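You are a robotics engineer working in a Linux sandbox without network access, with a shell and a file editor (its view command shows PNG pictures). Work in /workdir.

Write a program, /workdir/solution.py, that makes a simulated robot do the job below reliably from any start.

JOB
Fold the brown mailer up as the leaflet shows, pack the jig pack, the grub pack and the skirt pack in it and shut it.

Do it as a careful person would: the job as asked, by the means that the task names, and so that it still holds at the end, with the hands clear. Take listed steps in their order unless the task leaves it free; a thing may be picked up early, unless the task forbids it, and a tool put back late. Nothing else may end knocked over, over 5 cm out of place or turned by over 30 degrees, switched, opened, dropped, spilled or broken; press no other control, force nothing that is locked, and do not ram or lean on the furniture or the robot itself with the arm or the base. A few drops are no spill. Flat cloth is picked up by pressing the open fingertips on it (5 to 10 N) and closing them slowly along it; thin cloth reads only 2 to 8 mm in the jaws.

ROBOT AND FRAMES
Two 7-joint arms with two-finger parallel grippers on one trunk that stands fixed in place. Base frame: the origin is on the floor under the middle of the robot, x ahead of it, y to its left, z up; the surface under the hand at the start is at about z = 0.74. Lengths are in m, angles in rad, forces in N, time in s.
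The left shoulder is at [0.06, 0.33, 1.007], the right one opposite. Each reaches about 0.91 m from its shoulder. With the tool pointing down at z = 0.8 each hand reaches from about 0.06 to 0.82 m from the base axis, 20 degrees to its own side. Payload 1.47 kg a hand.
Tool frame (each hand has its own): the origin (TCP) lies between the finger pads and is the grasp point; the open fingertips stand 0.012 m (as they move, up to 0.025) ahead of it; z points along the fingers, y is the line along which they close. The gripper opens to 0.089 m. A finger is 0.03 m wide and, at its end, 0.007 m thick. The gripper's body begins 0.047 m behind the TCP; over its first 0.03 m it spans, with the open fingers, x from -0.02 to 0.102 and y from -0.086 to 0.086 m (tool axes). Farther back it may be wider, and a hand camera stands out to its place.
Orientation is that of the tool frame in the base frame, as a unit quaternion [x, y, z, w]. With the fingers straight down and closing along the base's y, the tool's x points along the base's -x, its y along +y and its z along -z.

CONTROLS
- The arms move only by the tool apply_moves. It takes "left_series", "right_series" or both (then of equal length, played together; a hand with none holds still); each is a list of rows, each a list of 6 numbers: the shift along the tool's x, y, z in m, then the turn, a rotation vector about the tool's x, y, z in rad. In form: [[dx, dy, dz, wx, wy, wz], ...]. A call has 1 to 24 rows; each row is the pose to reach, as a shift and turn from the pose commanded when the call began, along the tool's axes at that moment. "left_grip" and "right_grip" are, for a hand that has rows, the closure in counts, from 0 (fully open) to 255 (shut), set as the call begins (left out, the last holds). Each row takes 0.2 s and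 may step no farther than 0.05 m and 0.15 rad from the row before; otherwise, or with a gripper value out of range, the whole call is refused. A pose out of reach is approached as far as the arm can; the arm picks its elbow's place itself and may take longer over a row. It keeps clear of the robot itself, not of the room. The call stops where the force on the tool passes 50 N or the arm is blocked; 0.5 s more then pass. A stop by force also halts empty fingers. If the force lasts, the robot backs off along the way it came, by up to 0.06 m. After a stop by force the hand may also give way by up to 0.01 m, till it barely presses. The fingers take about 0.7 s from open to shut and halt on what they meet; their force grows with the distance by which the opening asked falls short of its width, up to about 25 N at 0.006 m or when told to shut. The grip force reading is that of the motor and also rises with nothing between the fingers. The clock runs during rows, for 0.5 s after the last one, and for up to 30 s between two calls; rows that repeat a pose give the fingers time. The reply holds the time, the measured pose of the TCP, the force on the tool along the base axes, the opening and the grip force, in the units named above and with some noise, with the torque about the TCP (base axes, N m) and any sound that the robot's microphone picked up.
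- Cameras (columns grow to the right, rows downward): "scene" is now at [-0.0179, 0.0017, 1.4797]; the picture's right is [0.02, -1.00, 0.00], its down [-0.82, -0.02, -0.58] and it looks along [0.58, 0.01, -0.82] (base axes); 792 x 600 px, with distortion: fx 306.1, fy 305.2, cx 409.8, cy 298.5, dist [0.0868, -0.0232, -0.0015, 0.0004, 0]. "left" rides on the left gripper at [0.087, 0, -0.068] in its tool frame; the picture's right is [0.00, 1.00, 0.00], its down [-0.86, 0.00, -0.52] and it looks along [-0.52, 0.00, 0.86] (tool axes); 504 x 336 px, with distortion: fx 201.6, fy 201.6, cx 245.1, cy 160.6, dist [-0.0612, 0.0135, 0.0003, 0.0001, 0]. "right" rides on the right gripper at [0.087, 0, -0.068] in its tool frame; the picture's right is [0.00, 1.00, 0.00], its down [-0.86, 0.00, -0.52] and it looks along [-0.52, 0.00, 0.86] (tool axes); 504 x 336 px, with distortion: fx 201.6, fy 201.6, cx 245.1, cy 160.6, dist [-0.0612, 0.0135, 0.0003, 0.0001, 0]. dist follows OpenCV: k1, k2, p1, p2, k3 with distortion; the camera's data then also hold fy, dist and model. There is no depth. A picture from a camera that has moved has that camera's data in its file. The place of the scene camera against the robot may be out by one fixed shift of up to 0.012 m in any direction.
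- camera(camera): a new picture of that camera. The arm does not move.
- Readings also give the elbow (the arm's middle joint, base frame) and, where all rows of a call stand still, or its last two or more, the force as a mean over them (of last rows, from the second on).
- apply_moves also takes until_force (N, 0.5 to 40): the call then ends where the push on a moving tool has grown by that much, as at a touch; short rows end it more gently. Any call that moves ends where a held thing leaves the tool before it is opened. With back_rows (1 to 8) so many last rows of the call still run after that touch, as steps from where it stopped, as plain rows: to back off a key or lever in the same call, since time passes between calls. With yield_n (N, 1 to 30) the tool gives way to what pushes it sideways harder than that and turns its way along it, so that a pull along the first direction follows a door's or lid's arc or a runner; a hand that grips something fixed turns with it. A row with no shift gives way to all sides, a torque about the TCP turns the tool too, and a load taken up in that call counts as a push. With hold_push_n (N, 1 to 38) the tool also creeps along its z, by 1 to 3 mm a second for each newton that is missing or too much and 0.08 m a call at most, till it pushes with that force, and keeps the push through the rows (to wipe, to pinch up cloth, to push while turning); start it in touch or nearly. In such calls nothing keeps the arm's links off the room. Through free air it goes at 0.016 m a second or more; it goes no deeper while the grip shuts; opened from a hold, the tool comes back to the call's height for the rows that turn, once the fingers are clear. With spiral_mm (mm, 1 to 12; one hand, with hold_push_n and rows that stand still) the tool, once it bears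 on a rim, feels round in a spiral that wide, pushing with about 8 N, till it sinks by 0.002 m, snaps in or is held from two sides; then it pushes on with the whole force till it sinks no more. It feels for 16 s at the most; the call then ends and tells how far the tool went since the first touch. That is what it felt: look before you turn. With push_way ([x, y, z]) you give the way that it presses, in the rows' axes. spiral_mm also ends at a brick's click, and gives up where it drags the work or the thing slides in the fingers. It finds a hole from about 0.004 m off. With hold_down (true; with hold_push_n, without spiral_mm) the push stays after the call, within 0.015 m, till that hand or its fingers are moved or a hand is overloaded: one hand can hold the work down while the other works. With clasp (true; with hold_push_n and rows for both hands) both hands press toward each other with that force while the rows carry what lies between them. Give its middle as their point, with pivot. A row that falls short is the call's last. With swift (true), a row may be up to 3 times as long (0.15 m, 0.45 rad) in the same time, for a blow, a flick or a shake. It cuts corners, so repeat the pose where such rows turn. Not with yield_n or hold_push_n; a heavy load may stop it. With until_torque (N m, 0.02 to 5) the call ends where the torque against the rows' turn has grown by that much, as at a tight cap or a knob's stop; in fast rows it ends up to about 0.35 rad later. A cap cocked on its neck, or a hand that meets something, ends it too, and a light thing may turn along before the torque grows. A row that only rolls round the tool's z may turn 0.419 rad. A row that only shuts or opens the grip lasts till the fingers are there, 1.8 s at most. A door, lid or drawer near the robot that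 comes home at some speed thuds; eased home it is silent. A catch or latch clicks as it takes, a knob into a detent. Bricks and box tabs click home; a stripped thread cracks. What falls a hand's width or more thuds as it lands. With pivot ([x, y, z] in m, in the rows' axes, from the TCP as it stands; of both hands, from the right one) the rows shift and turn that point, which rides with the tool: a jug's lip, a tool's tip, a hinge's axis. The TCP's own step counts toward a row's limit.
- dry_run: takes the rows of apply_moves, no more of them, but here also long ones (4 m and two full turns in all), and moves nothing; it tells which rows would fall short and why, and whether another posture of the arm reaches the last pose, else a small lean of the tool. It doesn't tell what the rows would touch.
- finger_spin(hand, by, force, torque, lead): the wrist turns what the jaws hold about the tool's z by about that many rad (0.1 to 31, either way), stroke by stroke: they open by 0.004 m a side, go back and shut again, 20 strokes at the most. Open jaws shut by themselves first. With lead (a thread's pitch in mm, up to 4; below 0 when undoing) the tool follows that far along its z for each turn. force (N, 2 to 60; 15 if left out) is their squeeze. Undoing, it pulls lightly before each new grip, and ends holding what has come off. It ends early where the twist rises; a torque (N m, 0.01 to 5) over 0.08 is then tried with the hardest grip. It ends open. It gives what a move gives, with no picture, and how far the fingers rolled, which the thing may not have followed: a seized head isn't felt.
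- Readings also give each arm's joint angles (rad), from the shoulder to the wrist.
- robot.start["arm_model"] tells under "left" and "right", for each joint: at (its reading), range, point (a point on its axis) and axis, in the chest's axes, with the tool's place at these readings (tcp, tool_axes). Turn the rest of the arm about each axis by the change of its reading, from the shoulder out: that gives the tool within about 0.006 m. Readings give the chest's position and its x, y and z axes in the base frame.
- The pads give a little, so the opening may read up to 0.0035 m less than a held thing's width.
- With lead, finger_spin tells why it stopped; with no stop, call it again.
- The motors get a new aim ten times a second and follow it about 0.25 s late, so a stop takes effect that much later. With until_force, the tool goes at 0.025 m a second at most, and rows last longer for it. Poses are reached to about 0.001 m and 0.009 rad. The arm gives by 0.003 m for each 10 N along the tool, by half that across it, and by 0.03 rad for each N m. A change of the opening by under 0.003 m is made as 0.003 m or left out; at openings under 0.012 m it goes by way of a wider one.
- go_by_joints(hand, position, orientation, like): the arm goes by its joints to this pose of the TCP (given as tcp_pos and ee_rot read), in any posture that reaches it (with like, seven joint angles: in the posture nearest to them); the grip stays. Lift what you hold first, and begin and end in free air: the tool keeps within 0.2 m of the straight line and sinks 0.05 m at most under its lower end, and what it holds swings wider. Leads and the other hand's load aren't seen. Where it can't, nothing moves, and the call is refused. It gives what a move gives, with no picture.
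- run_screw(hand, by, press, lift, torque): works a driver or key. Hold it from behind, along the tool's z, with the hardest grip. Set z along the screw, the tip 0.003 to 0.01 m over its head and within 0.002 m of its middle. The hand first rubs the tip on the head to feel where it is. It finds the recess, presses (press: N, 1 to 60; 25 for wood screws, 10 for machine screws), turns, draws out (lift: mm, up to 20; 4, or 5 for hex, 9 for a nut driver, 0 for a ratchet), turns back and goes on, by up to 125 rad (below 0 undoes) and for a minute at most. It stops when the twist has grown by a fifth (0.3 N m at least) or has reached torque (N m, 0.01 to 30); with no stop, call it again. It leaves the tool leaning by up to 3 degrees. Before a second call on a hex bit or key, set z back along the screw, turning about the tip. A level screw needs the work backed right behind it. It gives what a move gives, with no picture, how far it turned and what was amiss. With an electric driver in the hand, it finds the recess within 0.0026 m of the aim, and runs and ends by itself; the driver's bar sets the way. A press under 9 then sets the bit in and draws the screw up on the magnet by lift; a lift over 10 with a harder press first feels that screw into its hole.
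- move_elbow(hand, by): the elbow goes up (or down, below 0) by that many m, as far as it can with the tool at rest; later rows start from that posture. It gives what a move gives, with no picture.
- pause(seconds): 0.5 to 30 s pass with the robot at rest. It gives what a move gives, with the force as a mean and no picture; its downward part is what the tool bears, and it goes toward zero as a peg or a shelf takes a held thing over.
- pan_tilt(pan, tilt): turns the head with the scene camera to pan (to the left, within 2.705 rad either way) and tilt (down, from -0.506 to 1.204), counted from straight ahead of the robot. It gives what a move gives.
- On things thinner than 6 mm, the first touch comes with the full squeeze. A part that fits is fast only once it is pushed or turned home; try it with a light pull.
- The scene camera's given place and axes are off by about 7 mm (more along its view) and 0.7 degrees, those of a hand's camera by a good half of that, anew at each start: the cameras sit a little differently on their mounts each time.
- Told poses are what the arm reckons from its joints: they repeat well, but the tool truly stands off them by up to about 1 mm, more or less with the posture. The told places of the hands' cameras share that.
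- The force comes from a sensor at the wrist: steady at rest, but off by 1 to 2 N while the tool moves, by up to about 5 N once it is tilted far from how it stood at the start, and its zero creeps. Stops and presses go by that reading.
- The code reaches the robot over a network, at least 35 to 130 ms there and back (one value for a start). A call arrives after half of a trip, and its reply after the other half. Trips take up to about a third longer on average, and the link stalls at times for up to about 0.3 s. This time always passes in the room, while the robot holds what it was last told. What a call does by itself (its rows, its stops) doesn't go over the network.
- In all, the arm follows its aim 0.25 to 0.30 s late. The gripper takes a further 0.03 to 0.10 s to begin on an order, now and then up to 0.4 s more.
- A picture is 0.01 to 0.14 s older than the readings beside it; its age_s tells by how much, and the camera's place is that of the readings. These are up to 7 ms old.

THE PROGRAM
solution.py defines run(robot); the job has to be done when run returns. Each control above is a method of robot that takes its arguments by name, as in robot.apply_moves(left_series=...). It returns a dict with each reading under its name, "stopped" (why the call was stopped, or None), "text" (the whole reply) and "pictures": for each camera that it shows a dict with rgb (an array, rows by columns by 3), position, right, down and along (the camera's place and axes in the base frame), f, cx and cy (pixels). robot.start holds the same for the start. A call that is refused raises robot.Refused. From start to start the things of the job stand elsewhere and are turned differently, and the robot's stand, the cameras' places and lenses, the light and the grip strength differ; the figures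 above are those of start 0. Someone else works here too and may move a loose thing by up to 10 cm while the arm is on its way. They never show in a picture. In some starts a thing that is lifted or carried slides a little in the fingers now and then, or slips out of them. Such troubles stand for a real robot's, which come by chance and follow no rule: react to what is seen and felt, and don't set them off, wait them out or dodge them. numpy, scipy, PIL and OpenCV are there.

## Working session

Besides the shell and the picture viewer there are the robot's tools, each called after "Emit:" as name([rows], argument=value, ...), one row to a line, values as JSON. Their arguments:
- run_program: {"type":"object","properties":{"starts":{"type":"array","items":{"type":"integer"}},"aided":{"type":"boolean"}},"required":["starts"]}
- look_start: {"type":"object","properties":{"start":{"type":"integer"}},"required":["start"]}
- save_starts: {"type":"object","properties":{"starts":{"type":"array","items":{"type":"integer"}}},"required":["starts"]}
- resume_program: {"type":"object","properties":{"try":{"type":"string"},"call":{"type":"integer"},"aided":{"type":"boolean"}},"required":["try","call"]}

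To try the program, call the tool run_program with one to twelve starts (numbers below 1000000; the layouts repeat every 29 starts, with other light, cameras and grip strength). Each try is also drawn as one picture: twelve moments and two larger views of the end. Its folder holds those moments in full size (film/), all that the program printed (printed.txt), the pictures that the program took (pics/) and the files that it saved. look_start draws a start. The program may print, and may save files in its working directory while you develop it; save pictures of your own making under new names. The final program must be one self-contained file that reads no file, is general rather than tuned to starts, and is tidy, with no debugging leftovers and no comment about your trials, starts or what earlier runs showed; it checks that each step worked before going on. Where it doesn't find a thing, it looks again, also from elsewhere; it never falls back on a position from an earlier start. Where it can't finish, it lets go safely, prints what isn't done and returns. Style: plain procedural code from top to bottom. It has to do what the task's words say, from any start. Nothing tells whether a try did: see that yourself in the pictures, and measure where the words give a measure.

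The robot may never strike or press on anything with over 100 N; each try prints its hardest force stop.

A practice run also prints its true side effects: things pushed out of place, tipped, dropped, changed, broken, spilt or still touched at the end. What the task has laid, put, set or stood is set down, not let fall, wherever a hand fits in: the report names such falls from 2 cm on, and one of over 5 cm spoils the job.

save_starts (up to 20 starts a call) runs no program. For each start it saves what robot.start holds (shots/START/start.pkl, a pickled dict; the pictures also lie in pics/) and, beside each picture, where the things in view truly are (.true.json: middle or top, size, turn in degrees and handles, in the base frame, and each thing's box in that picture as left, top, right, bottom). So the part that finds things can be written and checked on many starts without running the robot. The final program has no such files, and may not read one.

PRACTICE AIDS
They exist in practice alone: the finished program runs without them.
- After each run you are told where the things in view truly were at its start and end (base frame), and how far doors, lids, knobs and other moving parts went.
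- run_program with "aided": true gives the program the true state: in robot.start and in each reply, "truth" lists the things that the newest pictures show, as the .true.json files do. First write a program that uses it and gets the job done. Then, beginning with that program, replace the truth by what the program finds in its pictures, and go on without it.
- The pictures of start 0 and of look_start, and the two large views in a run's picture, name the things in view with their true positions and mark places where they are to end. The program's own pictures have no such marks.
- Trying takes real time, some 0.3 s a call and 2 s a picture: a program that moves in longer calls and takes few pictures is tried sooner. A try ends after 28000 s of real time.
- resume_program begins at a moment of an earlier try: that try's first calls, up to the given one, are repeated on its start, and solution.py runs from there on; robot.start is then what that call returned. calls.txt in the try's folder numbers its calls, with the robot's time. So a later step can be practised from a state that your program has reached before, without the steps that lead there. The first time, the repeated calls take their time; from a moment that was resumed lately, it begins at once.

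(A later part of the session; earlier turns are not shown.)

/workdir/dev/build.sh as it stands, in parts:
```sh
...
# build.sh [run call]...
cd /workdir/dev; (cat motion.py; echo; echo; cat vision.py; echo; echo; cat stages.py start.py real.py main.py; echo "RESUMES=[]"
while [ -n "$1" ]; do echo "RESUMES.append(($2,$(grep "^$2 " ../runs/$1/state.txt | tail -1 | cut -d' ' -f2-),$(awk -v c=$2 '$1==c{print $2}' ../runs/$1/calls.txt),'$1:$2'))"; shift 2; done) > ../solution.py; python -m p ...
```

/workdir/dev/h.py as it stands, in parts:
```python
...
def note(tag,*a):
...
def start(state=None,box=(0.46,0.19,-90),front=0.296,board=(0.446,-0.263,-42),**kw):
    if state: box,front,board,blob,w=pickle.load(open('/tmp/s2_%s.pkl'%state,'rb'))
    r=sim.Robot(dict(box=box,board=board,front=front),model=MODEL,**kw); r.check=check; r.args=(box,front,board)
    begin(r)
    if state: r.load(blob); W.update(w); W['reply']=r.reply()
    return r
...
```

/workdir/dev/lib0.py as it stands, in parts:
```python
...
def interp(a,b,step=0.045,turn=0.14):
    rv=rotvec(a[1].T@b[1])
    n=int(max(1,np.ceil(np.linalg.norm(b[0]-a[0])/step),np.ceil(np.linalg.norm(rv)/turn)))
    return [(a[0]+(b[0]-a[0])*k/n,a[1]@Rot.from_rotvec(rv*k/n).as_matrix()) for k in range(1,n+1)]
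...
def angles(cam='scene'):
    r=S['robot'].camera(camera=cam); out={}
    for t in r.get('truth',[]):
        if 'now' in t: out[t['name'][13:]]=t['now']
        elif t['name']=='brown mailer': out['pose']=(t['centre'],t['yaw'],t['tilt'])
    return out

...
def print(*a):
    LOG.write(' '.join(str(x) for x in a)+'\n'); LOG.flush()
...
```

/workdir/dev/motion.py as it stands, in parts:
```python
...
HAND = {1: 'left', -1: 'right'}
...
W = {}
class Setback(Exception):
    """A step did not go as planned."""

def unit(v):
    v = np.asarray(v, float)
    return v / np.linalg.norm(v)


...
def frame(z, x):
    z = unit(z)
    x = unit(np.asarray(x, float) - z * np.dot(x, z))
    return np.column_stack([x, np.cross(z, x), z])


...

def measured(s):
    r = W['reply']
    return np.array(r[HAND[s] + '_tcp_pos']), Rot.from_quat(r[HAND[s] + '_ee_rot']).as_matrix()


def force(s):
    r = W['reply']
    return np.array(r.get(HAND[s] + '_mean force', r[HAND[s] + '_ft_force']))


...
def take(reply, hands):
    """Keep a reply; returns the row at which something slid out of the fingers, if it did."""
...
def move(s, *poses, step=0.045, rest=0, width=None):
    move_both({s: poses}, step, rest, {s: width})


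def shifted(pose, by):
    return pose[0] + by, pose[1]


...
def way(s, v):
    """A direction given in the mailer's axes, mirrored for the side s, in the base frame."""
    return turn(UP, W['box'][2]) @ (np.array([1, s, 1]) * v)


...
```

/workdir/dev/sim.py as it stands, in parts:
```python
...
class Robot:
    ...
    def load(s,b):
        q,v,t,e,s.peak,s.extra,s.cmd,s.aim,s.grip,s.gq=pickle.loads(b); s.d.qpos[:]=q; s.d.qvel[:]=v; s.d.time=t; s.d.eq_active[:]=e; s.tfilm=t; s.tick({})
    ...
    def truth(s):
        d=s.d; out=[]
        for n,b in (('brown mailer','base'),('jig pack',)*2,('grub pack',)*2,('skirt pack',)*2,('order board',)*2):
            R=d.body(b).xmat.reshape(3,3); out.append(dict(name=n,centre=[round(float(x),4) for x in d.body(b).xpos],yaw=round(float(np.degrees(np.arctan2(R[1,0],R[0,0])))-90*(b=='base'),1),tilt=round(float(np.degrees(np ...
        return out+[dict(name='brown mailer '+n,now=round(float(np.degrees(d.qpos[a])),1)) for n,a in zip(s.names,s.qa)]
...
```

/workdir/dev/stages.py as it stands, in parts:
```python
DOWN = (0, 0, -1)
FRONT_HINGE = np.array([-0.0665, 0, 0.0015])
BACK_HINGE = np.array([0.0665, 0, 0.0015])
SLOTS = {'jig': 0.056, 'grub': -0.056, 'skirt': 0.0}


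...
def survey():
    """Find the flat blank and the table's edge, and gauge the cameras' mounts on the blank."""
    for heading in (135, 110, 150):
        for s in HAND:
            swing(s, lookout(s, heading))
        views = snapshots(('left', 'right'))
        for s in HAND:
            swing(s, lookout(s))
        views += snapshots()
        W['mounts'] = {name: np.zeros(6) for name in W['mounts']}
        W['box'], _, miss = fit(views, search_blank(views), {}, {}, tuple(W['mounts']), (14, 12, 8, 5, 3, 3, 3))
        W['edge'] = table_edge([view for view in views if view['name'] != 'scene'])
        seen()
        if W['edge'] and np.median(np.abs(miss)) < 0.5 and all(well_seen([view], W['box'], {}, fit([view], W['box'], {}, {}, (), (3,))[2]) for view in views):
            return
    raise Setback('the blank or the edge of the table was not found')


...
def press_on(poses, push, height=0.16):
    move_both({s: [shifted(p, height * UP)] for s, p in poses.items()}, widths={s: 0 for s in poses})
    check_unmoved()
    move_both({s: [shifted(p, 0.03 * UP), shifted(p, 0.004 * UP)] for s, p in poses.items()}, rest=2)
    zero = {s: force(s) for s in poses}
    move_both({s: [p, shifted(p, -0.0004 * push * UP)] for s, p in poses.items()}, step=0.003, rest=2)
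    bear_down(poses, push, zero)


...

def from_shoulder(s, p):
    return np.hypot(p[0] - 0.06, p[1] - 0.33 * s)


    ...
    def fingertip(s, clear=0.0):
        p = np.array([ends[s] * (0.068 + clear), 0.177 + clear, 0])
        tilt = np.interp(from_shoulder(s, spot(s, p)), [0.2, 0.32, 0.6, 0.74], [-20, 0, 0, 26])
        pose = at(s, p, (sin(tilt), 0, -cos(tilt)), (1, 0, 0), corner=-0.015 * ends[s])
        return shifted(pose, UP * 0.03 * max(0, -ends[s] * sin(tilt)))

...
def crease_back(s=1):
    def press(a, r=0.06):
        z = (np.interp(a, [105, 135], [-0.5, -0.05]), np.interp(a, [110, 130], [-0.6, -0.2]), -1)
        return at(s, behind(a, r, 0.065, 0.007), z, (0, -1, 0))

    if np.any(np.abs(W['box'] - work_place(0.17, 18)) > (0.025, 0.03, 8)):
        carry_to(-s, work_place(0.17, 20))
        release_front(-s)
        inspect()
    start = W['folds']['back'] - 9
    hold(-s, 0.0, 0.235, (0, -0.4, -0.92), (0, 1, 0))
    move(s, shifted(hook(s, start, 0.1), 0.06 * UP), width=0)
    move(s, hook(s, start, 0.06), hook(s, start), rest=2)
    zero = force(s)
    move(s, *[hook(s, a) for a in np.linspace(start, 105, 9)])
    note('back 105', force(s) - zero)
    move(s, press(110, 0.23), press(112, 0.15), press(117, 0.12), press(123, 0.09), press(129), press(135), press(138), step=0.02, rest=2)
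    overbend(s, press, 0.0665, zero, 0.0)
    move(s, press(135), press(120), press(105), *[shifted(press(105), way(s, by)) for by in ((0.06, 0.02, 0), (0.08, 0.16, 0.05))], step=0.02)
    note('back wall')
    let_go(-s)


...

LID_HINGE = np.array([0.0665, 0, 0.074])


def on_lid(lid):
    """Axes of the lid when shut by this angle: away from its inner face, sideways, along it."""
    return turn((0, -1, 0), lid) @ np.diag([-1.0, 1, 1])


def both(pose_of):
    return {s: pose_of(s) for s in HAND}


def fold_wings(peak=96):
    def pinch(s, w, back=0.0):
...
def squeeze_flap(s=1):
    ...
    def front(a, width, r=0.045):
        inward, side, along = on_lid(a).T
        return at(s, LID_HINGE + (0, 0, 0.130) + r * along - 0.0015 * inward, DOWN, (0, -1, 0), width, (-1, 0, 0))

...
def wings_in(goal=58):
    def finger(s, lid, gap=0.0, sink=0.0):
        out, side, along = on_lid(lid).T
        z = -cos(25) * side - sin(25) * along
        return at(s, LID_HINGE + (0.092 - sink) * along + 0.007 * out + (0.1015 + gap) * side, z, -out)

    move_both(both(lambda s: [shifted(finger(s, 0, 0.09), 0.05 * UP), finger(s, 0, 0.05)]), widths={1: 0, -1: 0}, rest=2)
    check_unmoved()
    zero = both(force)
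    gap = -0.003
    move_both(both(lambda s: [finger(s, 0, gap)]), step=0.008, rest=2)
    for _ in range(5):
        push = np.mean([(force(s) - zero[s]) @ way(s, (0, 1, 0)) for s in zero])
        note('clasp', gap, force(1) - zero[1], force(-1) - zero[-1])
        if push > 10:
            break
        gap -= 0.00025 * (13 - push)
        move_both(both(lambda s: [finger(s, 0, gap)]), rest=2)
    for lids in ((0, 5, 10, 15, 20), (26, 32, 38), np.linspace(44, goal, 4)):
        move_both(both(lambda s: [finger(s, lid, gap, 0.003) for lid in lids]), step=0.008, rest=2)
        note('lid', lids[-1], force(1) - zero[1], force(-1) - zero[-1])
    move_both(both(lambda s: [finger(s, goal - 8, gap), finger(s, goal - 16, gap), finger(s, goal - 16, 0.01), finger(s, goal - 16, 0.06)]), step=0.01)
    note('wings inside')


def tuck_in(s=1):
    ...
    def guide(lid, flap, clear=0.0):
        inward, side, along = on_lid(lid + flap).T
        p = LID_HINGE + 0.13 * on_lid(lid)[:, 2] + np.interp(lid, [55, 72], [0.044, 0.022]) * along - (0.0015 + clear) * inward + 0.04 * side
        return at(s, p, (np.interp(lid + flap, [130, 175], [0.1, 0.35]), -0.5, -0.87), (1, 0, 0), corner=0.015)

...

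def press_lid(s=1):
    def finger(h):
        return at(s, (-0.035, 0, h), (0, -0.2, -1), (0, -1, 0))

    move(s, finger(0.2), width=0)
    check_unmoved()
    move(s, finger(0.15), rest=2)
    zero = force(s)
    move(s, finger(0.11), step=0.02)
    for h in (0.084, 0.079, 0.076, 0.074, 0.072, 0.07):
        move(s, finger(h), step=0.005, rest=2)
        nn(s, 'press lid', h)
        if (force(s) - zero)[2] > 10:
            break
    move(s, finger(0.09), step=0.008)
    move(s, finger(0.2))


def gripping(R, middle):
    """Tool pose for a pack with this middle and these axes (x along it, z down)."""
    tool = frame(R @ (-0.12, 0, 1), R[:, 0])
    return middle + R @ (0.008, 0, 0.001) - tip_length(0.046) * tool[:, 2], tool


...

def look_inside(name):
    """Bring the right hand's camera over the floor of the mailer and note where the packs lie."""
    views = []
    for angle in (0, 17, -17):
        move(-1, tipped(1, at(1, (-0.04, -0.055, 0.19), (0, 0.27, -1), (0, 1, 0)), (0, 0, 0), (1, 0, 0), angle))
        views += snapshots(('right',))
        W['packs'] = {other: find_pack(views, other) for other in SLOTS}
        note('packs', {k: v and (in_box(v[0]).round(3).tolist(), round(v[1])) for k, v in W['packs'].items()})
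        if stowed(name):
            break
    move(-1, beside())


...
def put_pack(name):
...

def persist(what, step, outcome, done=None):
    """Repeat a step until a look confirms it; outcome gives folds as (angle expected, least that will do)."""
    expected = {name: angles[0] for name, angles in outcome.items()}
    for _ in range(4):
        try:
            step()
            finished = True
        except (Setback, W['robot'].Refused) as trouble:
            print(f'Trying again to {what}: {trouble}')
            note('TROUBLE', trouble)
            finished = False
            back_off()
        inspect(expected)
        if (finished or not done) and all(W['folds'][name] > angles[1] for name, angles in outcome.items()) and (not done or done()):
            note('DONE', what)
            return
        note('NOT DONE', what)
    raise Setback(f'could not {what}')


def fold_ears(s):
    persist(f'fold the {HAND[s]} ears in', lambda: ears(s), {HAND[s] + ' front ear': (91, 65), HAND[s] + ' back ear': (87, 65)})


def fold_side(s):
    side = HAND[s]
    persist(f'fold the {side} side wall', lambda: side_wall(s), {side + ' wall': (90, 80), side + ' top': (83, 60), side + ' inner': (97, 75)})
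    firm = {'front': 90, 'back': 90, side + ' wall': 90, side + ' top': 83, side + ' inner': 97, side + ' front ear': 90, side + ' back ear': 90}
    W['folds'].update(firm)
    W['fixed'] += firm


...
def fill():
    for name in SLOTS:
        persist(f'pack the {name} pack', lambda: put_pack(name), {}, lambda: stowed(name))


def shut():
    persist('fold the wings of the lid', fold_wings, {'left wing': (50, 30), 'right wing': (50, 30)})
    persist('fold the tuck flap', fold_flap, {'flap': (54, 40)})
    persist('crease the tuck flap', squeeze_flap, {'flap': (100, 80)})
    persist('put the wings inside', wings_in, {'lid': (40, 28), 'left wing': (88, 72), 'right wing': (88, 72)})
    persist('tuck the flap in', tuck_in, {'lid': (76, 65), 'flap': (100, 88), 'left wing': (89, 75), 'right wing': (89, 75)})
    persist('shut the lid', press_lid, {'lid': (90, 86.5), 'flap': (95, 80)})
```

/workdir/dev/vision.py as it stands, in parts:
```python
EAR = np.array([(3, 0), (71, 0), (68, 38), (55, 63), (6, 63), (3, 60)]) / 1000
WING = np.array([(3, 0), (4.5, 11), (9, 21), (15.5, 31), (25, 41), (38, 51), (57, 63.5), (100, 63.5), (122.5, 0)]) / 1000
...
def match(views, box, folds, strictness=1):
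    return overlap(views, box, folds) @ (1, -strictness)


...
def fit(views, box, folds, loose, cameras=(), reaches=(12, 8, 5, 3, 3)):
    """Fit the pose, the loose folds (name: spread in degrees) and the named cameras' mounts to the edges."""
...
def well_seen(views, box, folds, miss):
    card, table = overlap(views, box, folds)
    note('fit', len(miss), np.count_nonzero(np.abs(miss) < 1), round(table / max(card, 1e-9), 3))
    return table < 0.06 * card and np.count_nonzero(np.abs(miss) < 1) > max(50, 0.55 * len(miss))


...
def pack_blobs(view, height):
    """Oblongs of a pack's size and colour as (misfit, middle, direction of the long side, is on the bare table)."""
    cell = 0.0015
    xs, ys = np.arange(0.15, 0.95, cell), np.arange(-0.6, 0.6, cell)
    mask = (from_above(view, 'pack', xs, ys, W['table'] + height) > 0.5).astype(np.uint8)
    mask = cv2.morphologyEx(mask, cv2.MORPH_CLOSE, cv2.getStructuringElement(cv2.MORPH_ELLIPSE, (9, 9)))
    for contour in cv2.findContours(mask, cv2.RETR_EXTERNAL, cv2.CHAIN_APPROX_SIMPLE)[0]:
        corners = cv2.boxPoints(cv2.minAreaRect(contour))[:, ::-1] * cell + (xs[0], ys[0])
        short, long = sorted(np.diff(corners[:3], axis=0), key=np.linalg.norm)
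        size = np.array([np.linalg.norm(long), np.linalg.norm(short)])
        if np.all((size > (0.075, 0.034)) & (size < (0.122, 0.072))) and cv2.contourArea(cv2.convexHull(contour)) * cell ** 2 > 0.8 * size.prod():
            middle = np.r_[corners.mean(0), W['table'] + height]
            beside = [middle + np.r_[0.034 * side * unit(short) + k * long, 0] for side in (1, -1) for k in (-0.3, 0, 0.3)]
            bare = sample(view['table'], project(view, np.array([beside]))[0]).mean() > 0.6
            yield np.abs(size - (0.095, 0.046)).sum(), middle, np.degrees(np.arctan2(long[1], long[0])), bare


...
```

View /tmp/s.png

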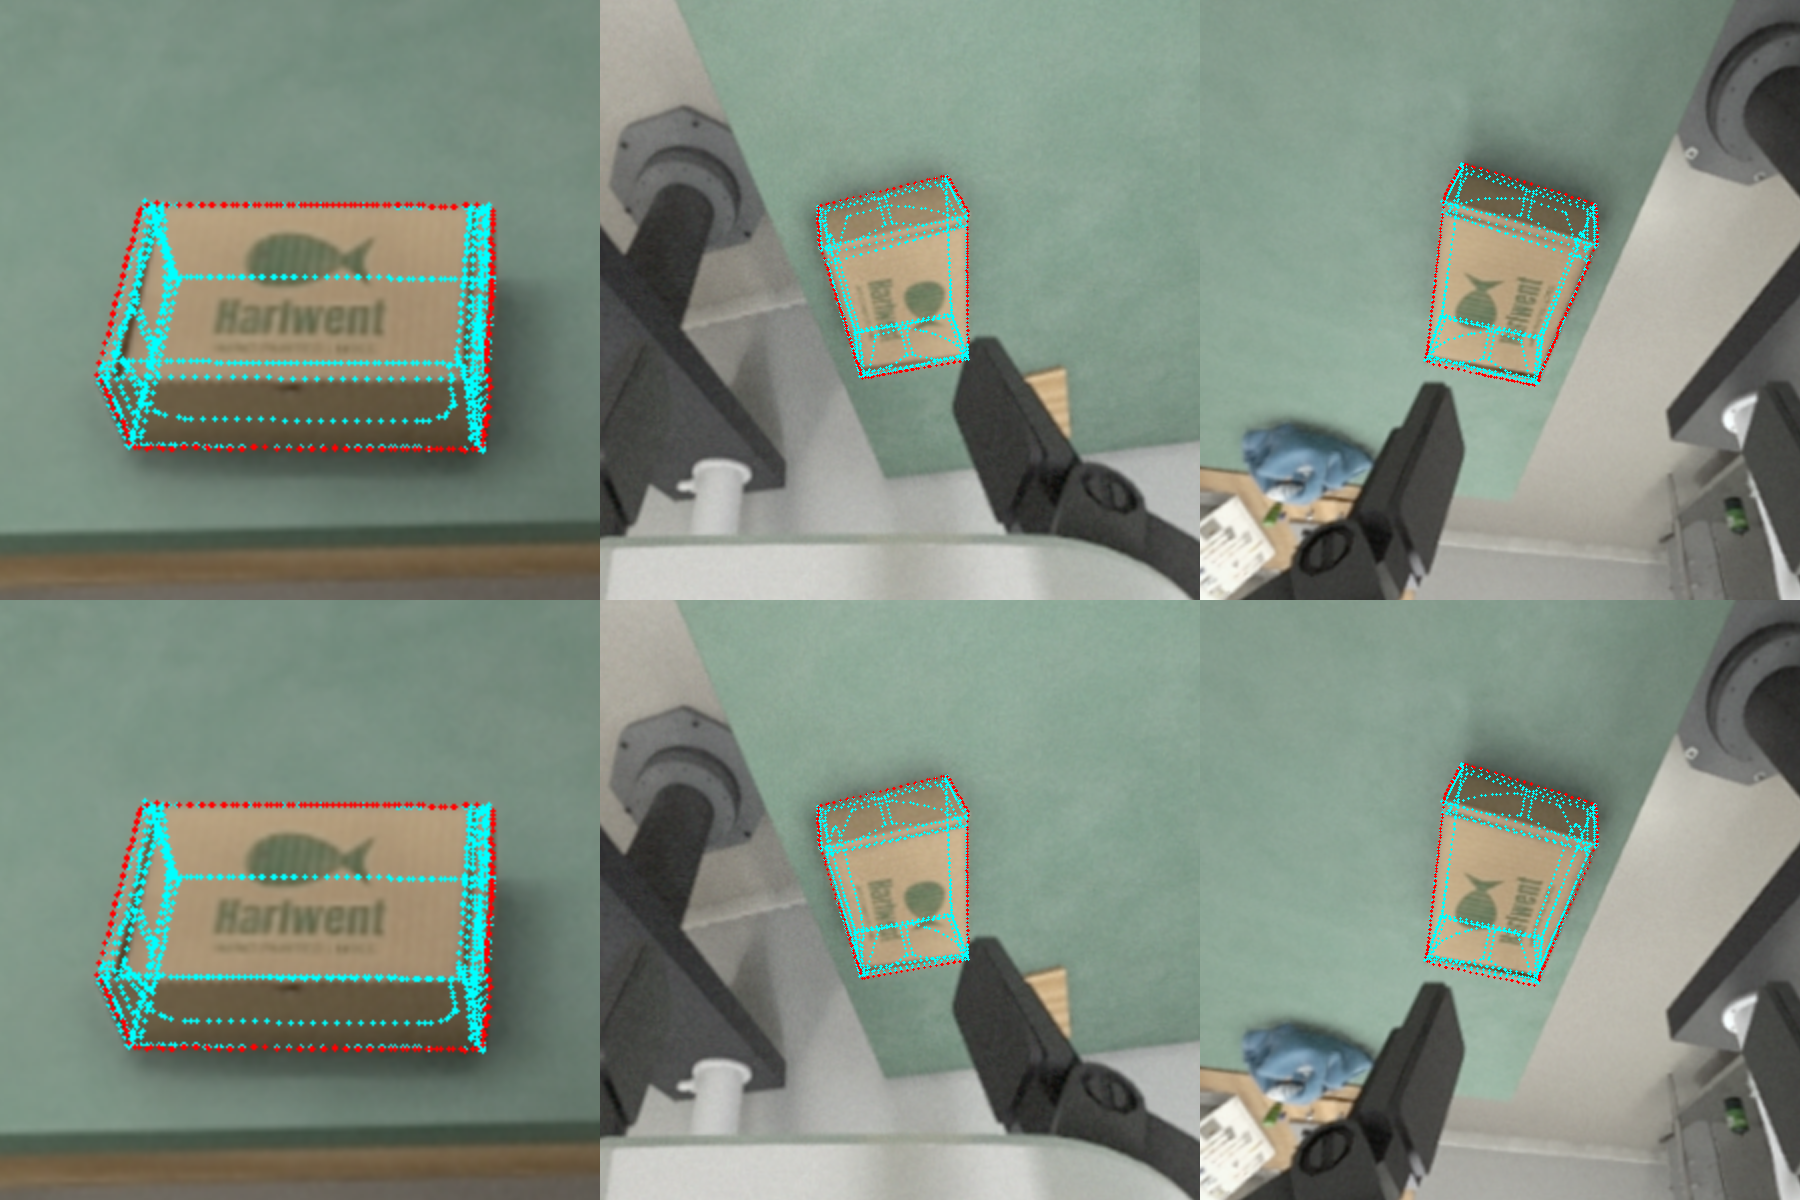

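```bash
cd /workdir/dev; mkdir -p v059; cp motion.py vision.py stages.py start.py v059/; python - <<'E'
import re
def sub(f,a,b,n=1):
    t=open(f).read(); assert t.count(a)==n,(f,a,t.count(a)); open(f,'w').write(t.replace(a,b))
S='stages.py'
sub(S,'''def press_lid(s=1):
    def finger(h):''','''def press_lid(s=1):
    """Press the lid home, then feel whether it stays down."""
    def finger(h):''')
sub(S,'''    move(s, finger(0.09), step=0.008)
    move(s, finger(0.2))
''','''    move(s, finger(0.09), finger(0.12), finger(0.1), step=0.008, rest=5)
    zero = force(s)
    move(s, finger(0.08), step=0.005, rest=5)
    push = (force(s) - zero)[2]
    note('lid felt', push)
    move(s, finger(0.2))
    if push > 1.3:
        raise Setback('the lid does not stay down')
''')
sub(S,'''    look_inside(name)


def stowed''','''    look_inside(name)
    if not stowed(name):
        raise Setback(f'the {name} pack is not seen in the mailer')


def stowed''')
sub(S,'''def persist(what, step, outcome, done=None):
    """Repeat a step until a look confirms it; outcome gives folds as (angle expected, least that will do)."""
''','''def persist(what, step, outcome, strict=False):
    """Repeat a step until a look confirms it and, if strict, its own checks have passed too.

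    The outcome gives folds as (angle expected, least angle that will do).
    """
''')
sub(S,"finished = True","passed = True")
sub(S,"finished = False","passed = not strict")
sub(S,"if (finished or not done) and all(W['folds'][name] > angles[1] for name, angles in outcome.items()) and (not done or done()):","if passed and all(W['folds'][name] > angles[1] for name, angles in outcome.items()):")
sub(S,"lambda: put_pack(name), {}, lambda: stowed(name))","lambda: put_pack(name), {}, strict=True)")
sub(S,"press_lid, {'lid': (90, 86.5), 'flap': (95, 80)})","press_lid, {'lid': (90, 82), 'flap': (95, 80)}, strict=True)")
E
cat h.py; cat /tmp/r.sh; cat /tmp/t.py; ls /tmp/s2_*; grep -h "NOTE" ../runs/059_*/log.txt | cut -d: -f2- | sed 's/[0-9.]\+/N/g' | sort | uniq -c | sort -rn | head -20
```

```text
import sys,os,pickle,time; sys.path.insert(0,'/workdir/dev')
import sim, numpy as np
np.set_printoptions(precision=4,suppress=True,linewidth=220)
MODEL=pickle.load(open('/workdir/shots/1/start.pkl','rb'))['arm_model']
G={}
for f in ('motion','vision','stages','start'): exec(compile(open('/workdir/dev/%s.py'%f).read(),f,'exec'),G)
globals().update({k:v for k,v in G.items() if not k.startswith('__')})
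QUIET=set(os.environ.get('Q','hold,table,edge').split(','))
def short(n): return ''.join(w[0] for w in n.split()).upper() if n not in('lid',) else 'lid'
LAST={}
def note(tag,*a):
    if tag in QUIET: return
    r=W['robot']; t=r.truth(); ch=[]
    for x in t:
        if 'now' in x:
            n=x['name'][13:]
            if abs(x['now']-LAST.get(n,0))>1.9: ch.append('%s=%.0f'%(short(n),x['now'])); LAST[n]=x['now']
    for x in t[1:4]:
        pose=(*np.round(np.array(x['centre'])-[*t[0]['centre'][:2],0.74],3).tolist(),round(x['yaw']),round(x['tilt']))
        if abs(pose[1])<0.15 and abs(pose[0])<0.1 and pose!=LAST.get(x['name']): ch.append(x['name'][:3]+str(pose)); LAST[x['name']]=pose
    b=t[0]; pose=(round(b['centre'][0],3),round(b['centre'][1],3),round(b['yaw']+90,1),b['tilt'])
    if pose!=LAST.get('pose'): ch.append(str(pose)); LAST['pose']=pose
    touched=r.touched()
    if os.environ.get('V') or touched or BAD or tag.isupper() or tag=='seen':
        print('%5.1f'%r.d.time,tag,*[np.round(x,1) if isinstance(x,np.ndarray) and np.abs(x).max()>0.3 else x for x in a],' '.join(ch) if os.environ.get('V') else '','||',touched,*['IK:'+k for k in sorted(BAD)],flush=True); BAD.clear()
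G['note']=note
NAMES={'front':'front wall','back':'back wall','lid':'lid','flap':'tuck flap'}
for h_ in('left','right'): NAMES.update({h_+' front ear':h_+' front ear',h_+' back ear':h_+' back ear',h_+' wing':h_+' lid wing',h_+' wall':h_+' outer wall',h_+' top':h_+' wall top',h_+' inner':h_+' inner wall'})
def seen():
    t=W['robot'].truth(); b=t[0]; T={x['name'][13:]:x['now'] for x in t if 'now' in x}
    e=W['box']-[b['centre'][0],b['centre'][1],b['yaw']+90]
    note('seen',np.round(e*[1000,1000,1],1).tolist(),' '.join('%s %.0f/%.0f'%(short(v),W['folds'][k],T[v]) for k,v in NAMES.items() if abs(W['folds'][k]-T[v])>4))
G['seen']=seen
BAD=set(); Q={}
def check(h,p,R,like=None):
    s=1 if h=='left' else -1; rg=np.array(MODEL[h]['range'])
    if like is not None:
        q=np.array(like); e=np.linalg.norm(arm_pose(s,q)[0]-p)
        if s in Q:
            P=[arm_pose(s,Q[s][0]+(q-Q[s][0])*k/8) for k in range(9)]; y=min(x[2][3,1] for x in P)
            if s==-1 and y<-0.33: BAD.add('swing elbow%.3f'%y)
            dev=max(np.linalg.norm(x[0]-(P[0][0]+(P[-1][0]-P[0][0])*k/8)) for k,x in enumerate(P))
            if dev>0.06: BAD.add('swing dev%.2f'%dev)
    elif s not in Q: q=posture(s,(p,R)); e=0
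    elif np.linalg.norm(p-Q[s][1])<0.01 and np.abs(R-Q[s][2]).max()<0.05: return
    else: q,e=solve(s,(p,R),Q[s][0].copy())
    Q[s]=(q,p,R); mg=np.minimum(q-rg[:,0],rg[:,1]-q); y=arm_pose(s,q)[2][3,1]
    if s==-1 and y<-0.33: BAD.add('right elbow%.2f'%y)
    if e>1e-3: BAD.add('%s reach'%h); del Q[s]
    elif q[3]<0.75: BAD.add('%s far'%h)
    for i in np.where(mg<0.15)[0]: BAD.add('%s j%d%s'%(h,i+1,'!' if mg[i]<0 else ''))
def sync():
    b=W['robot'].truth()[0]; W['box']=np.array([b['centre'][0],b['centre'][1],b['yaw']+90])
def start(state=None,box=(0.46,0.19,-90),front=0.296,board=(0.446,-0.263,-42),**kw):
    if state: box,front,board,blob,w=pickle.load(open('/tmp/s2_%s.pkl'%state,'rb'))
    r=sim.Robot(dict(box=box,board=board,front=front),model=MODEL,**kw); r.check=check; r.args=(box,front,board)
    begin(r)
    if state: r.load(blob); W.update(w); W['reply']=r.reply()
    return r
def keep(state): pickle.dump((*W['robot'].args,W['robot'].save(),{k:v for k,v in W.items() if k!='robot'}),open('/tmp/s2_%s.pkl'%state,'wb'))
def err(s):
    p,R=measured(s); p0,R0=W['aim'][s]
    return 'err mm %s'%(np.round((p-p0)*1000,1))
G['err']=err
G['nn']=lambda s,*a: note(*a, force(s), err(s), opening(s))
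def keeping(tag):
    old=G['persist']
    def persist(what,*a,**k):
        keep(tag+'_'+what.replace(' ','_')); old(what,*a,**k)
    G['persist']=persist
cd /workdir/dev; PYTHONPATH=$PYTHONPATH:. python "${1:-/tmp/t.py}" "${@:2}"
from h import *
r=start('15_raise_the_back_wall')
old=G['move']; n=[0]
def mv(s,*poses,**k):
    if len(poses)==11 and n[0]==0 and len(sys.argv)>1:
        n[0]=1; old(s,*poses[:int(sys.argv[1])],step=0.025); raise Setback('injected')
    else: old(s,*poses,**k)
G['move']=mv
persist('raise the back wall', raise_back, {'back': (36, 24), 'floor': (0, -20)})
print(W['folds'])
persist('fold the back wall', crease_back, {'back': (84, 70)})
/tmp/s2_0_crease_the_tuck_flap.pkl
/tmp/s2_0_fold_the_back_wall.pkl
/tmp/s2_0_fold_the_front_wall.pkl
/tmp/s2_0_fold_the_left_ears_in.pkl
/tmp/s2_0_fold_the_left_side_wall.pkl
/tmp/s2_0_fold_the_right_ears_in.pkl
/tmp/s2_0_fold_the_right_side_wall.pkl
/tmp/s2_0_fold_the_tuck_flap.pkl
/tmp/s2_0_fold_the_wings_of_the_lid.pkl
/tmp/s2_0_pack_the_grub_pack.pkl
/tmp/s2_0_pack_the_jig_pack.pkl
/tmp/s2_0_pack_the_skirt_pack.pkl
/tmp/s2_0_raise_the_back_wall.pkl
/tmp/s2_0_shut_the_lid.pkl
/tmp/s2_0_shut_the_lid2.pkl
/tmp/s2_15_crease_the_tuck_flap.pkl
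/tmp/s2_15_fold_the_back_wall.pkl
/tmp/s2_15_fold_the_front_wall.pkl
/tmp/s2_15_fold_the_left_ears_in.pkl
/tmp/s2_15_fold_the_left_side_wall.pkl
/tmp/s2_15_fold_the_right_ears_in.pkl
/tmp/s2_15_fold_the_right_side_wall.pkl
/tmp/s2_15_fold_the_tuck_flap.pkl
/tmp/s2_15_fold_the_wings_of_the_lid.pkl
/tmp/s2_15_pack_the_grub_pack.pkl
/tmp/s2_15_pack_the_jig_pack.pkl
/tmp/s2_15_pack_the_skirt_pack.pkl
/tmp/s2_15_raise_the_back_wall.pkl
/tmp/s2_15_shut_the_lid.pkl
/tmp/s2_15_shut_the_lid2.pkl
/tmp/s2_9_fold_the_back_wall.pkl
/tmp/s2_9_fold_the_front_wall.pkl
/tmp/s2_9_fold_the_left_ears_in.pkl
/tmp/s2_9_fold_the_left_side_wall.pkl
/tmp/s2_9_fold_the_right_ears_in.pkl
/tmp/s2_9_fold_the_right_side_wall.pkl
/tmp/s2_9_pack_the_grub_pack.pkl
/tmp/s2_9_pack_the_jig_pack.pkl
/tmp/s2_9_pack_the_skirt_pack.pkl
/tmp/s2_9_raise_the_back_wall.pkl
     24  click, click
      2  thud
```

```bash
cd /workdir/dev; python - <<'E'
def sub(f,a,b,n=1):
    t=open(f).read(); assert t.count(a)==n,(f,a,t.count(a)); open(f,'w').write(t.replace(a,b))
def doc(f,name,text):
    import re
    t=open(f).read(); m=list(re.finditer(r'^def %s\(.*\):\n'%name,t,re.M)); assert len(m)==1,(name,len(m))
    assert not t[m[0].end():].lstrip().startswith('"""'),name
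    open(f,'w').write(t[:m[0].end()]+'    """%s"""\n'%text+t[m[0].end():])
M,V,S,T='motion.py','vision.py','stages.py','start.py'
sub(M,'import re\n','''"""Fold a roll-end mailer up from its flat blank, pack three tackle packs in it and shut it.

The side s is 1 for the left hand and the mailer's left, and -1 for the right. In the mailer's frame the origin is the
middle of its floor, u points to the back wall, v to the side s and h up. Lengths are in m, angles in degrees.
"""
import re
''')
sub(M,'W = {}\n','W = {}  # the robot, its last reply, the poses commanded and what is known of the mailer\n')
sub(M,'def unit(v):','# Geometry and motion\n\ndef unit(v):')
sub(V,'EAR = np.array','# Seeing the mailer and the packs\n\nEAR = np.array')
sub(S,'DOWN = (0, 0, -1)\n','# Looking round and holding the work\n\nDOWN = (0, 0, -1)\n')
sub(S,'def from_shoulder(s, p):','# Folding the tray\n\ndef from_shoulder(s, p):')
sub(S,'LID_HINGE = np.array([0.0665, 0, 0.074])\n\n\n','# Shutting the lid\n\n')
sub(S,'SLOTS = {','LID_HINGE = np.array([0.0665, 0, 0.074])\nSLOTS = {')
sub(S,"'skirt': 0.0}\n","'skirt': 0.0}  # where each pack is laid, left of the floor's middle\n")
sub(S,'''def both(pose_of):
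    return {s: pose_of(s) for s in HAND}


''','')
sub(M,'def measured(s):','''def both(value_of):
    return {s: value_of(s) for s in HAND}


def measured(s):''')
sub(S,'def gripping(R, middle):','# Packing\n\ndef gripping(R, middle):')
sub(S,'def persist(what','# The job\n\ndef persist(what')
for name,text in dict(frame='Axes with this z and an x as near to the given one as can be.',
  arm_pose="The tool's place and axes, and each joint's point and axis, at these joint angles.",
  rows_through='Poses from the one last commanded through the given ones, in steps that a row may take.',
  move_both='Lead hands through their poses, rest for some rows at the end, and set their openings at the beginning.',
  spot="A point given in the mailer's frame, mirrored for the side s, in the base frame.").items(): doc(M,name,text)
for name,text in dict(silhouette='Pixels that the mailer covers in a view.').items(): doc(V,name,text)
doc(V,'check_unmoved','Look once more before a hand closes in, as the mailer may have been moved meanwhile.')
for name,text in dict(lookout="Pose from which a hand's camera overlooks the mailer.",
  stand_back='Lift both hands and take them to their lookouts.',
  inspect='Stand back and measure the mailer, from other lookouts if need be.',
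  press_on='Set shut fingers down at their poses and press with this force.',
  bring_to_edge="Slide the blank till its front wall overhangs the table's edge, where a finger gets under it.",
  overbend='Push a wall well past upright and keep it there, so that it springs back to about upright.',
  front_wall='Lift the overhanging front wall and bend it over while the other hand holds the floor down.',
  grip_front='Pinch the front wall, stand it upright and press the floor down with it.',
  crease_back='Raise the back wall further, then bend it over while the other hand holds a side flap down.',
  ears='Sweep the two corner ears of one side inward with a fingertip.',
  side_up='Tip the mailer, get a finger under the flat side flap and raise it.',
  side_wall='Roll one side wall over its ears and press its tabs into the floor.',
  fold_wings='Pinch both wings of the lid and bend them inward.',
  fold_flap='Pinch the tuck flap and bend it toward the inside of the lid.',
  wings_in='Clasp the lid by its wings and lower it till they are between the side walls.',
  beside='Pose in which the right hand waits beside the mailer.',
  seek_pack='Look for a pack from several places over the table.',
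  grasp='Tool pose for a pack that lies level, at a height above it.',
  lay_pack='Set the pack in the hand down on the floor of the mailer.').items(): doc(S,name,text)
E
cat > final.py <<'E'
import re,ast,builtins,sys
t='\n\n'.join(open('/workdir/dev/%s.py'%f).read().strip('\n')+'\n' for f in('motion','vision','stages','start'))
t=''.join(l for l in t.splitlines(True) if not re.match(r'\s+(note|nn|seen)\(',l) and not l.rstrip().endswith('# dev'))
open('/workdir/solution.py','w').write(t)
tree=ast.parse(t); top=set(dir(builtins))
for n in tree.body:
    if isinstance(n,(ast.FunctionDef,ast.ClassDef)): assert n.name not in top-set(dir(builtins)),n.name; top.add(n.name)
    elif isinstance(n,(ast.Import,ast.ImportFrom)): top|={a.asname or a.name for a in n.names}
    elif isinstance(n,ast.Assign): top|={x.id for tg in n.targets for x in ast.walk(tg) if isinstance(x,ast.Name)}
loads={x.id for x in ast.walk(tree) if isinstance(x,ast.Name) and isinstance(x.ctx,ast.Load)}
print('unused globals',top-set(dir(builtins))-loads)
for f in [n for n in ast.walk(tree) if isinstance(n,ast.FunctionDef)]:
    st={x.id for x in ast.walk(f) if isinstance(x,ast.Name) and isinstance(x.ctx,ast.Store)}|{a.arg for a in ast.walk(f) if isinstance(a,ast.arg)}|{x.name for x in ast.walk(f) if isinstance(x,(ast.FunctionDef,ast.ExceptHandler)) and x is not f and x.name}
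    ld={x.id for x in ast.walk(f) if isinstance(x,ast.Name) and isinstance(x.ctx,ast.Load)}
    if st-ld-{'_'}: print(f.name,'unused',st-ld-{'_'})
    if f in tree.body and ld-st-top: print(f.name,'UNDEFINED',ld-st-top)
print(len(t.splitlines()),'lines; longest',max(map(len,t.splitlines())),'over 140:',[i+1 for i,l in enumerate(t.splitlines()) if len(l)>140])
E
python final.py; grep -n "zero = " ../solution.py
```

```text
unused globals {'run'}
squeeze_flap unused {'side'}
front unused {'side'}
1388 lines; longest 158 over 140: [517, 634, 870, 1130, 1137, 1327, 1328]
665:    zero = {s: force(s) for s in poses}
759:    zero = force(s)
781:    zero = force(s)
866:    zero = force(s)
930:    zero = force(s)
1000:    zero = force(s)
1119:    zero = both(force)
1164:    zero = force(s)
1171:    zero = force(s)
```

```bash
cd /workdir/dev; for n in 517 634 870 1130 1137 1327 1328; do sed -n ${n}p ../solution.py; done; grep -n "swing(s, shifted(raising" stages.py; python - <<'E'
def sub(f,a,b,n=1):
    t=open(f).read(); assert t.count(a)==n,(f,a,t.count(a)); open(f,'w').write(t.replace(a,b))
M,V,S,T='motion.py','vision.py','stages.py','start.py'
sub(S,"        inward, side, along = on_lid(a).T\n","        inward, _, along = on_lid(a).T\n")
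sub(V,"""        if np.all((size > (0.075, 0.034)) & (size < (0.122, 0.072))) and cv2.contourArea(cv2.convexHull(contour)) * cell ** 2 > 0.8 * size.prod():
""","""        area = cv2.contourArea(cv2.convexHull(contour)) * cell ** 2
        if np.all((size > (0.075, 0.034)) & (size < (0.122, 0.072))) and area > 0.8 * size.prod():
""")
sub(S,"""        if W['edge'] and np.median(np.abs(miss)) < 0.5 and all(well_seen([view], W['box'], {}, fit([view], W['box'], {}, {}, (), (3,))[2]) for view in views):
""","""        agreed = all(well_seen([view], W['box'], {}, fit([view], W['box'], {}, {}, (), (3,))[2]) for view in views)
        if W['edge'] and agreed and np.median(np.abs(miss)) < 0.5:
""")
sub(S,"""    move(s, press(110, 0.23), press(112, 0.15), press(117, 0.12), press(123, 0.09), press(129), press(135), press(138), step=0.02, rest=2)
""","""    move(s, press(110, 0.23), press(112, 0.15), press(117, 0.12), press(123, 0.09), *map(press, (129, 135, 138)), step=0.02, rest=2)
""")
sub(S,"""    move(s, press(135), press(120), press(105), *[shifted(press(105), way(s, by)) for by in ((0.06, 0.02, 0), (0.08, 0.16, 0.05))], step=0.02)
""","""    away = [shifted(press(105), way(s, by)) for by in ((0.06, 0.02, 0), (0.08, 0.16, 0.05))]
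    move(s, press(135), press(120), press(105), *away, step=0.02)
""")
sub(S,"""    move_both(both(lambda s: [finger(s, goal - 8, gap), finger(s, goal - 16, gap), finger(s, goal - 16, 0.01), finger(s, goal - 16, 0.06)]), step=0.01)
""","""    move_both(both(lambda s: [finger(s, goal - 8, gap)] + [finger(s, goal - 16, apart) for apart in (gap, 0.01, 0.06)]), step=0.01)
""")
sub(S,"""        p = LID_HINGE + 0.13 * on_lid(lid)[:, 2] + np.interp(lid, [55, 72], [0.044, 0.022]) * along - (0.0015 + clear) * inward + 0.04 * side
""","""        ridge = LID_HINGE + 0.13 * on_lid(lid)[:, 2]
        p = ridge + np.interp(lid, [55, 72], [0.044, 0.022]) * along - (0.0015 + clear) * inward + 0.04 * side
""")
sub(S,"""    persist(f'fold the {HAND[s]} ears in', lambda: ears(s), {HAND[s] + ' front ear': (91, 65), HAND[s] + ' back ear': (87, 65)})""","""    side = HAND[s]
    persist(f'fold the {side} ears in', lambda: ears(s), {side + ' front ear': (91, 65), side + ' back ear': (87, 65)})""")
sub(S,"""    persist(f'fold the {side} side wall', lambda: side_wall(s), {side + ' wall': (90, 80), side + ' top': (83, 60), side + ' inner': (97, 75)})
    firm = {'front': 90, 'back': 90, side + ' wall': 90, side + ' top': 83, side + ' inner': 97, side + ' front ear': 90, side + ' back ear': 90}
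""","""    rolled_in = {side + ' wall': (90, 80), side + ' top': (83, 60), side + ' inner': (97, 75)}
    persist(f'fold the {side} side wall', lambda: side_wall(s), rolled_in)
    firm = {name: angles[0] for name, angles in rolled_in.items()}
    firm |= dict.fromkeys(('front', 'back', side + ' front ear', side + ' back ear'), 90)
""")
E
python final.py; cat > /tmp/t.py <<'E'
import sys,pickle,time; sys.path.insert(0,'/workdir/dev')
import sim, numpy as np
MODEL=pickle.load(open('/workdir/shots/1/start.pkl','rb'))['arm_model']
G={}; exec(compile(open('/workdir/solution.py').read(),'solution','exec'),G)
r=sim.Robot(dict(box=(0.46,0.19,-90),board=(0.446,-0.263,-42),front=0.296),model=MODEL); r.check=lambda *a,**k:None
t=time.time(); G['run'](r); print(time.time()-t, r.d.time, [(x['name'][13:],round(x['now'])) for x in r.truth() if 'now' in x])
E
timeout 560 /tmp/r.sh
```

```text
        if np.all((size > (0.075, 0.034)) & (size < (0.122, 0.072))) and cv2.contourArea(cv2.convexHull(contour)) * cell ** 2 > 0.8 * size.prod():
        if W['edge'] and np.median(np.abs(miss)) < 0.5 and all(well_seen([view], W['box'], {}, fit([view], W['box'], {}, {}, (), (3,))[2]) for view in views):
    move(s, press(135), press(120), press(105), *[shifted(press(105), way(s, by)) for by in ((0.06, 0.02, 0), (0.08, 0.16, 0.05))], step=0.02)
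    move_both(both(lambda s: [finger(s, goal - 8, gap), finger(s, goal - 16, gap), finger(s, goal - 16, 0.01), finger(s, goal - 16, 0.06)]), step=0.01)
        p = LID_HINGE + 0.13 * on_lid(lid)[:, 2] + np.interp(lid, [55, 72], [0.044, 0.022]) * along - (0.0015 + clear) * inward + 0.04 * side
    persist(f'fold the {side} side wall', lambda: side_wall(s), {side + ' wall': (90, 80), side + ' top': (83, 60), side + ' inner': (97, 75)})
    firm = {'front': 90, 'back': 90, side + ' wall': 90, side + ' top': 83, side + ' inner': 97, side + ' front ear': 90, side + ' back ear': 90}
435:    swing(s, shifted(raising(low), way(s, (0, 0.035, 0.16))))
unused globals {'run'}
1395 lines; longest 140 over 140: []
      [click right]
      [click left]
Stopped, as the mailer could not be made out. Not done: shutting the lid.
101.32014966011047 752.9199999891077 [('front wall', 85), ('back wall', 85), ('lid', 20), ('tuck flap', 101), ('left front ear', 90), ('left back ear', 90), ('left lid wing', 51), ('left outer wall', 89), ('left wall top', 94), ('left inner wall', 85), ('right front ear', 90), ('right back ear', 90), ('right lid wing', 51), ('right outer wall', 89), ('right wall top', 94), ('right inner wall', 85)]
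```

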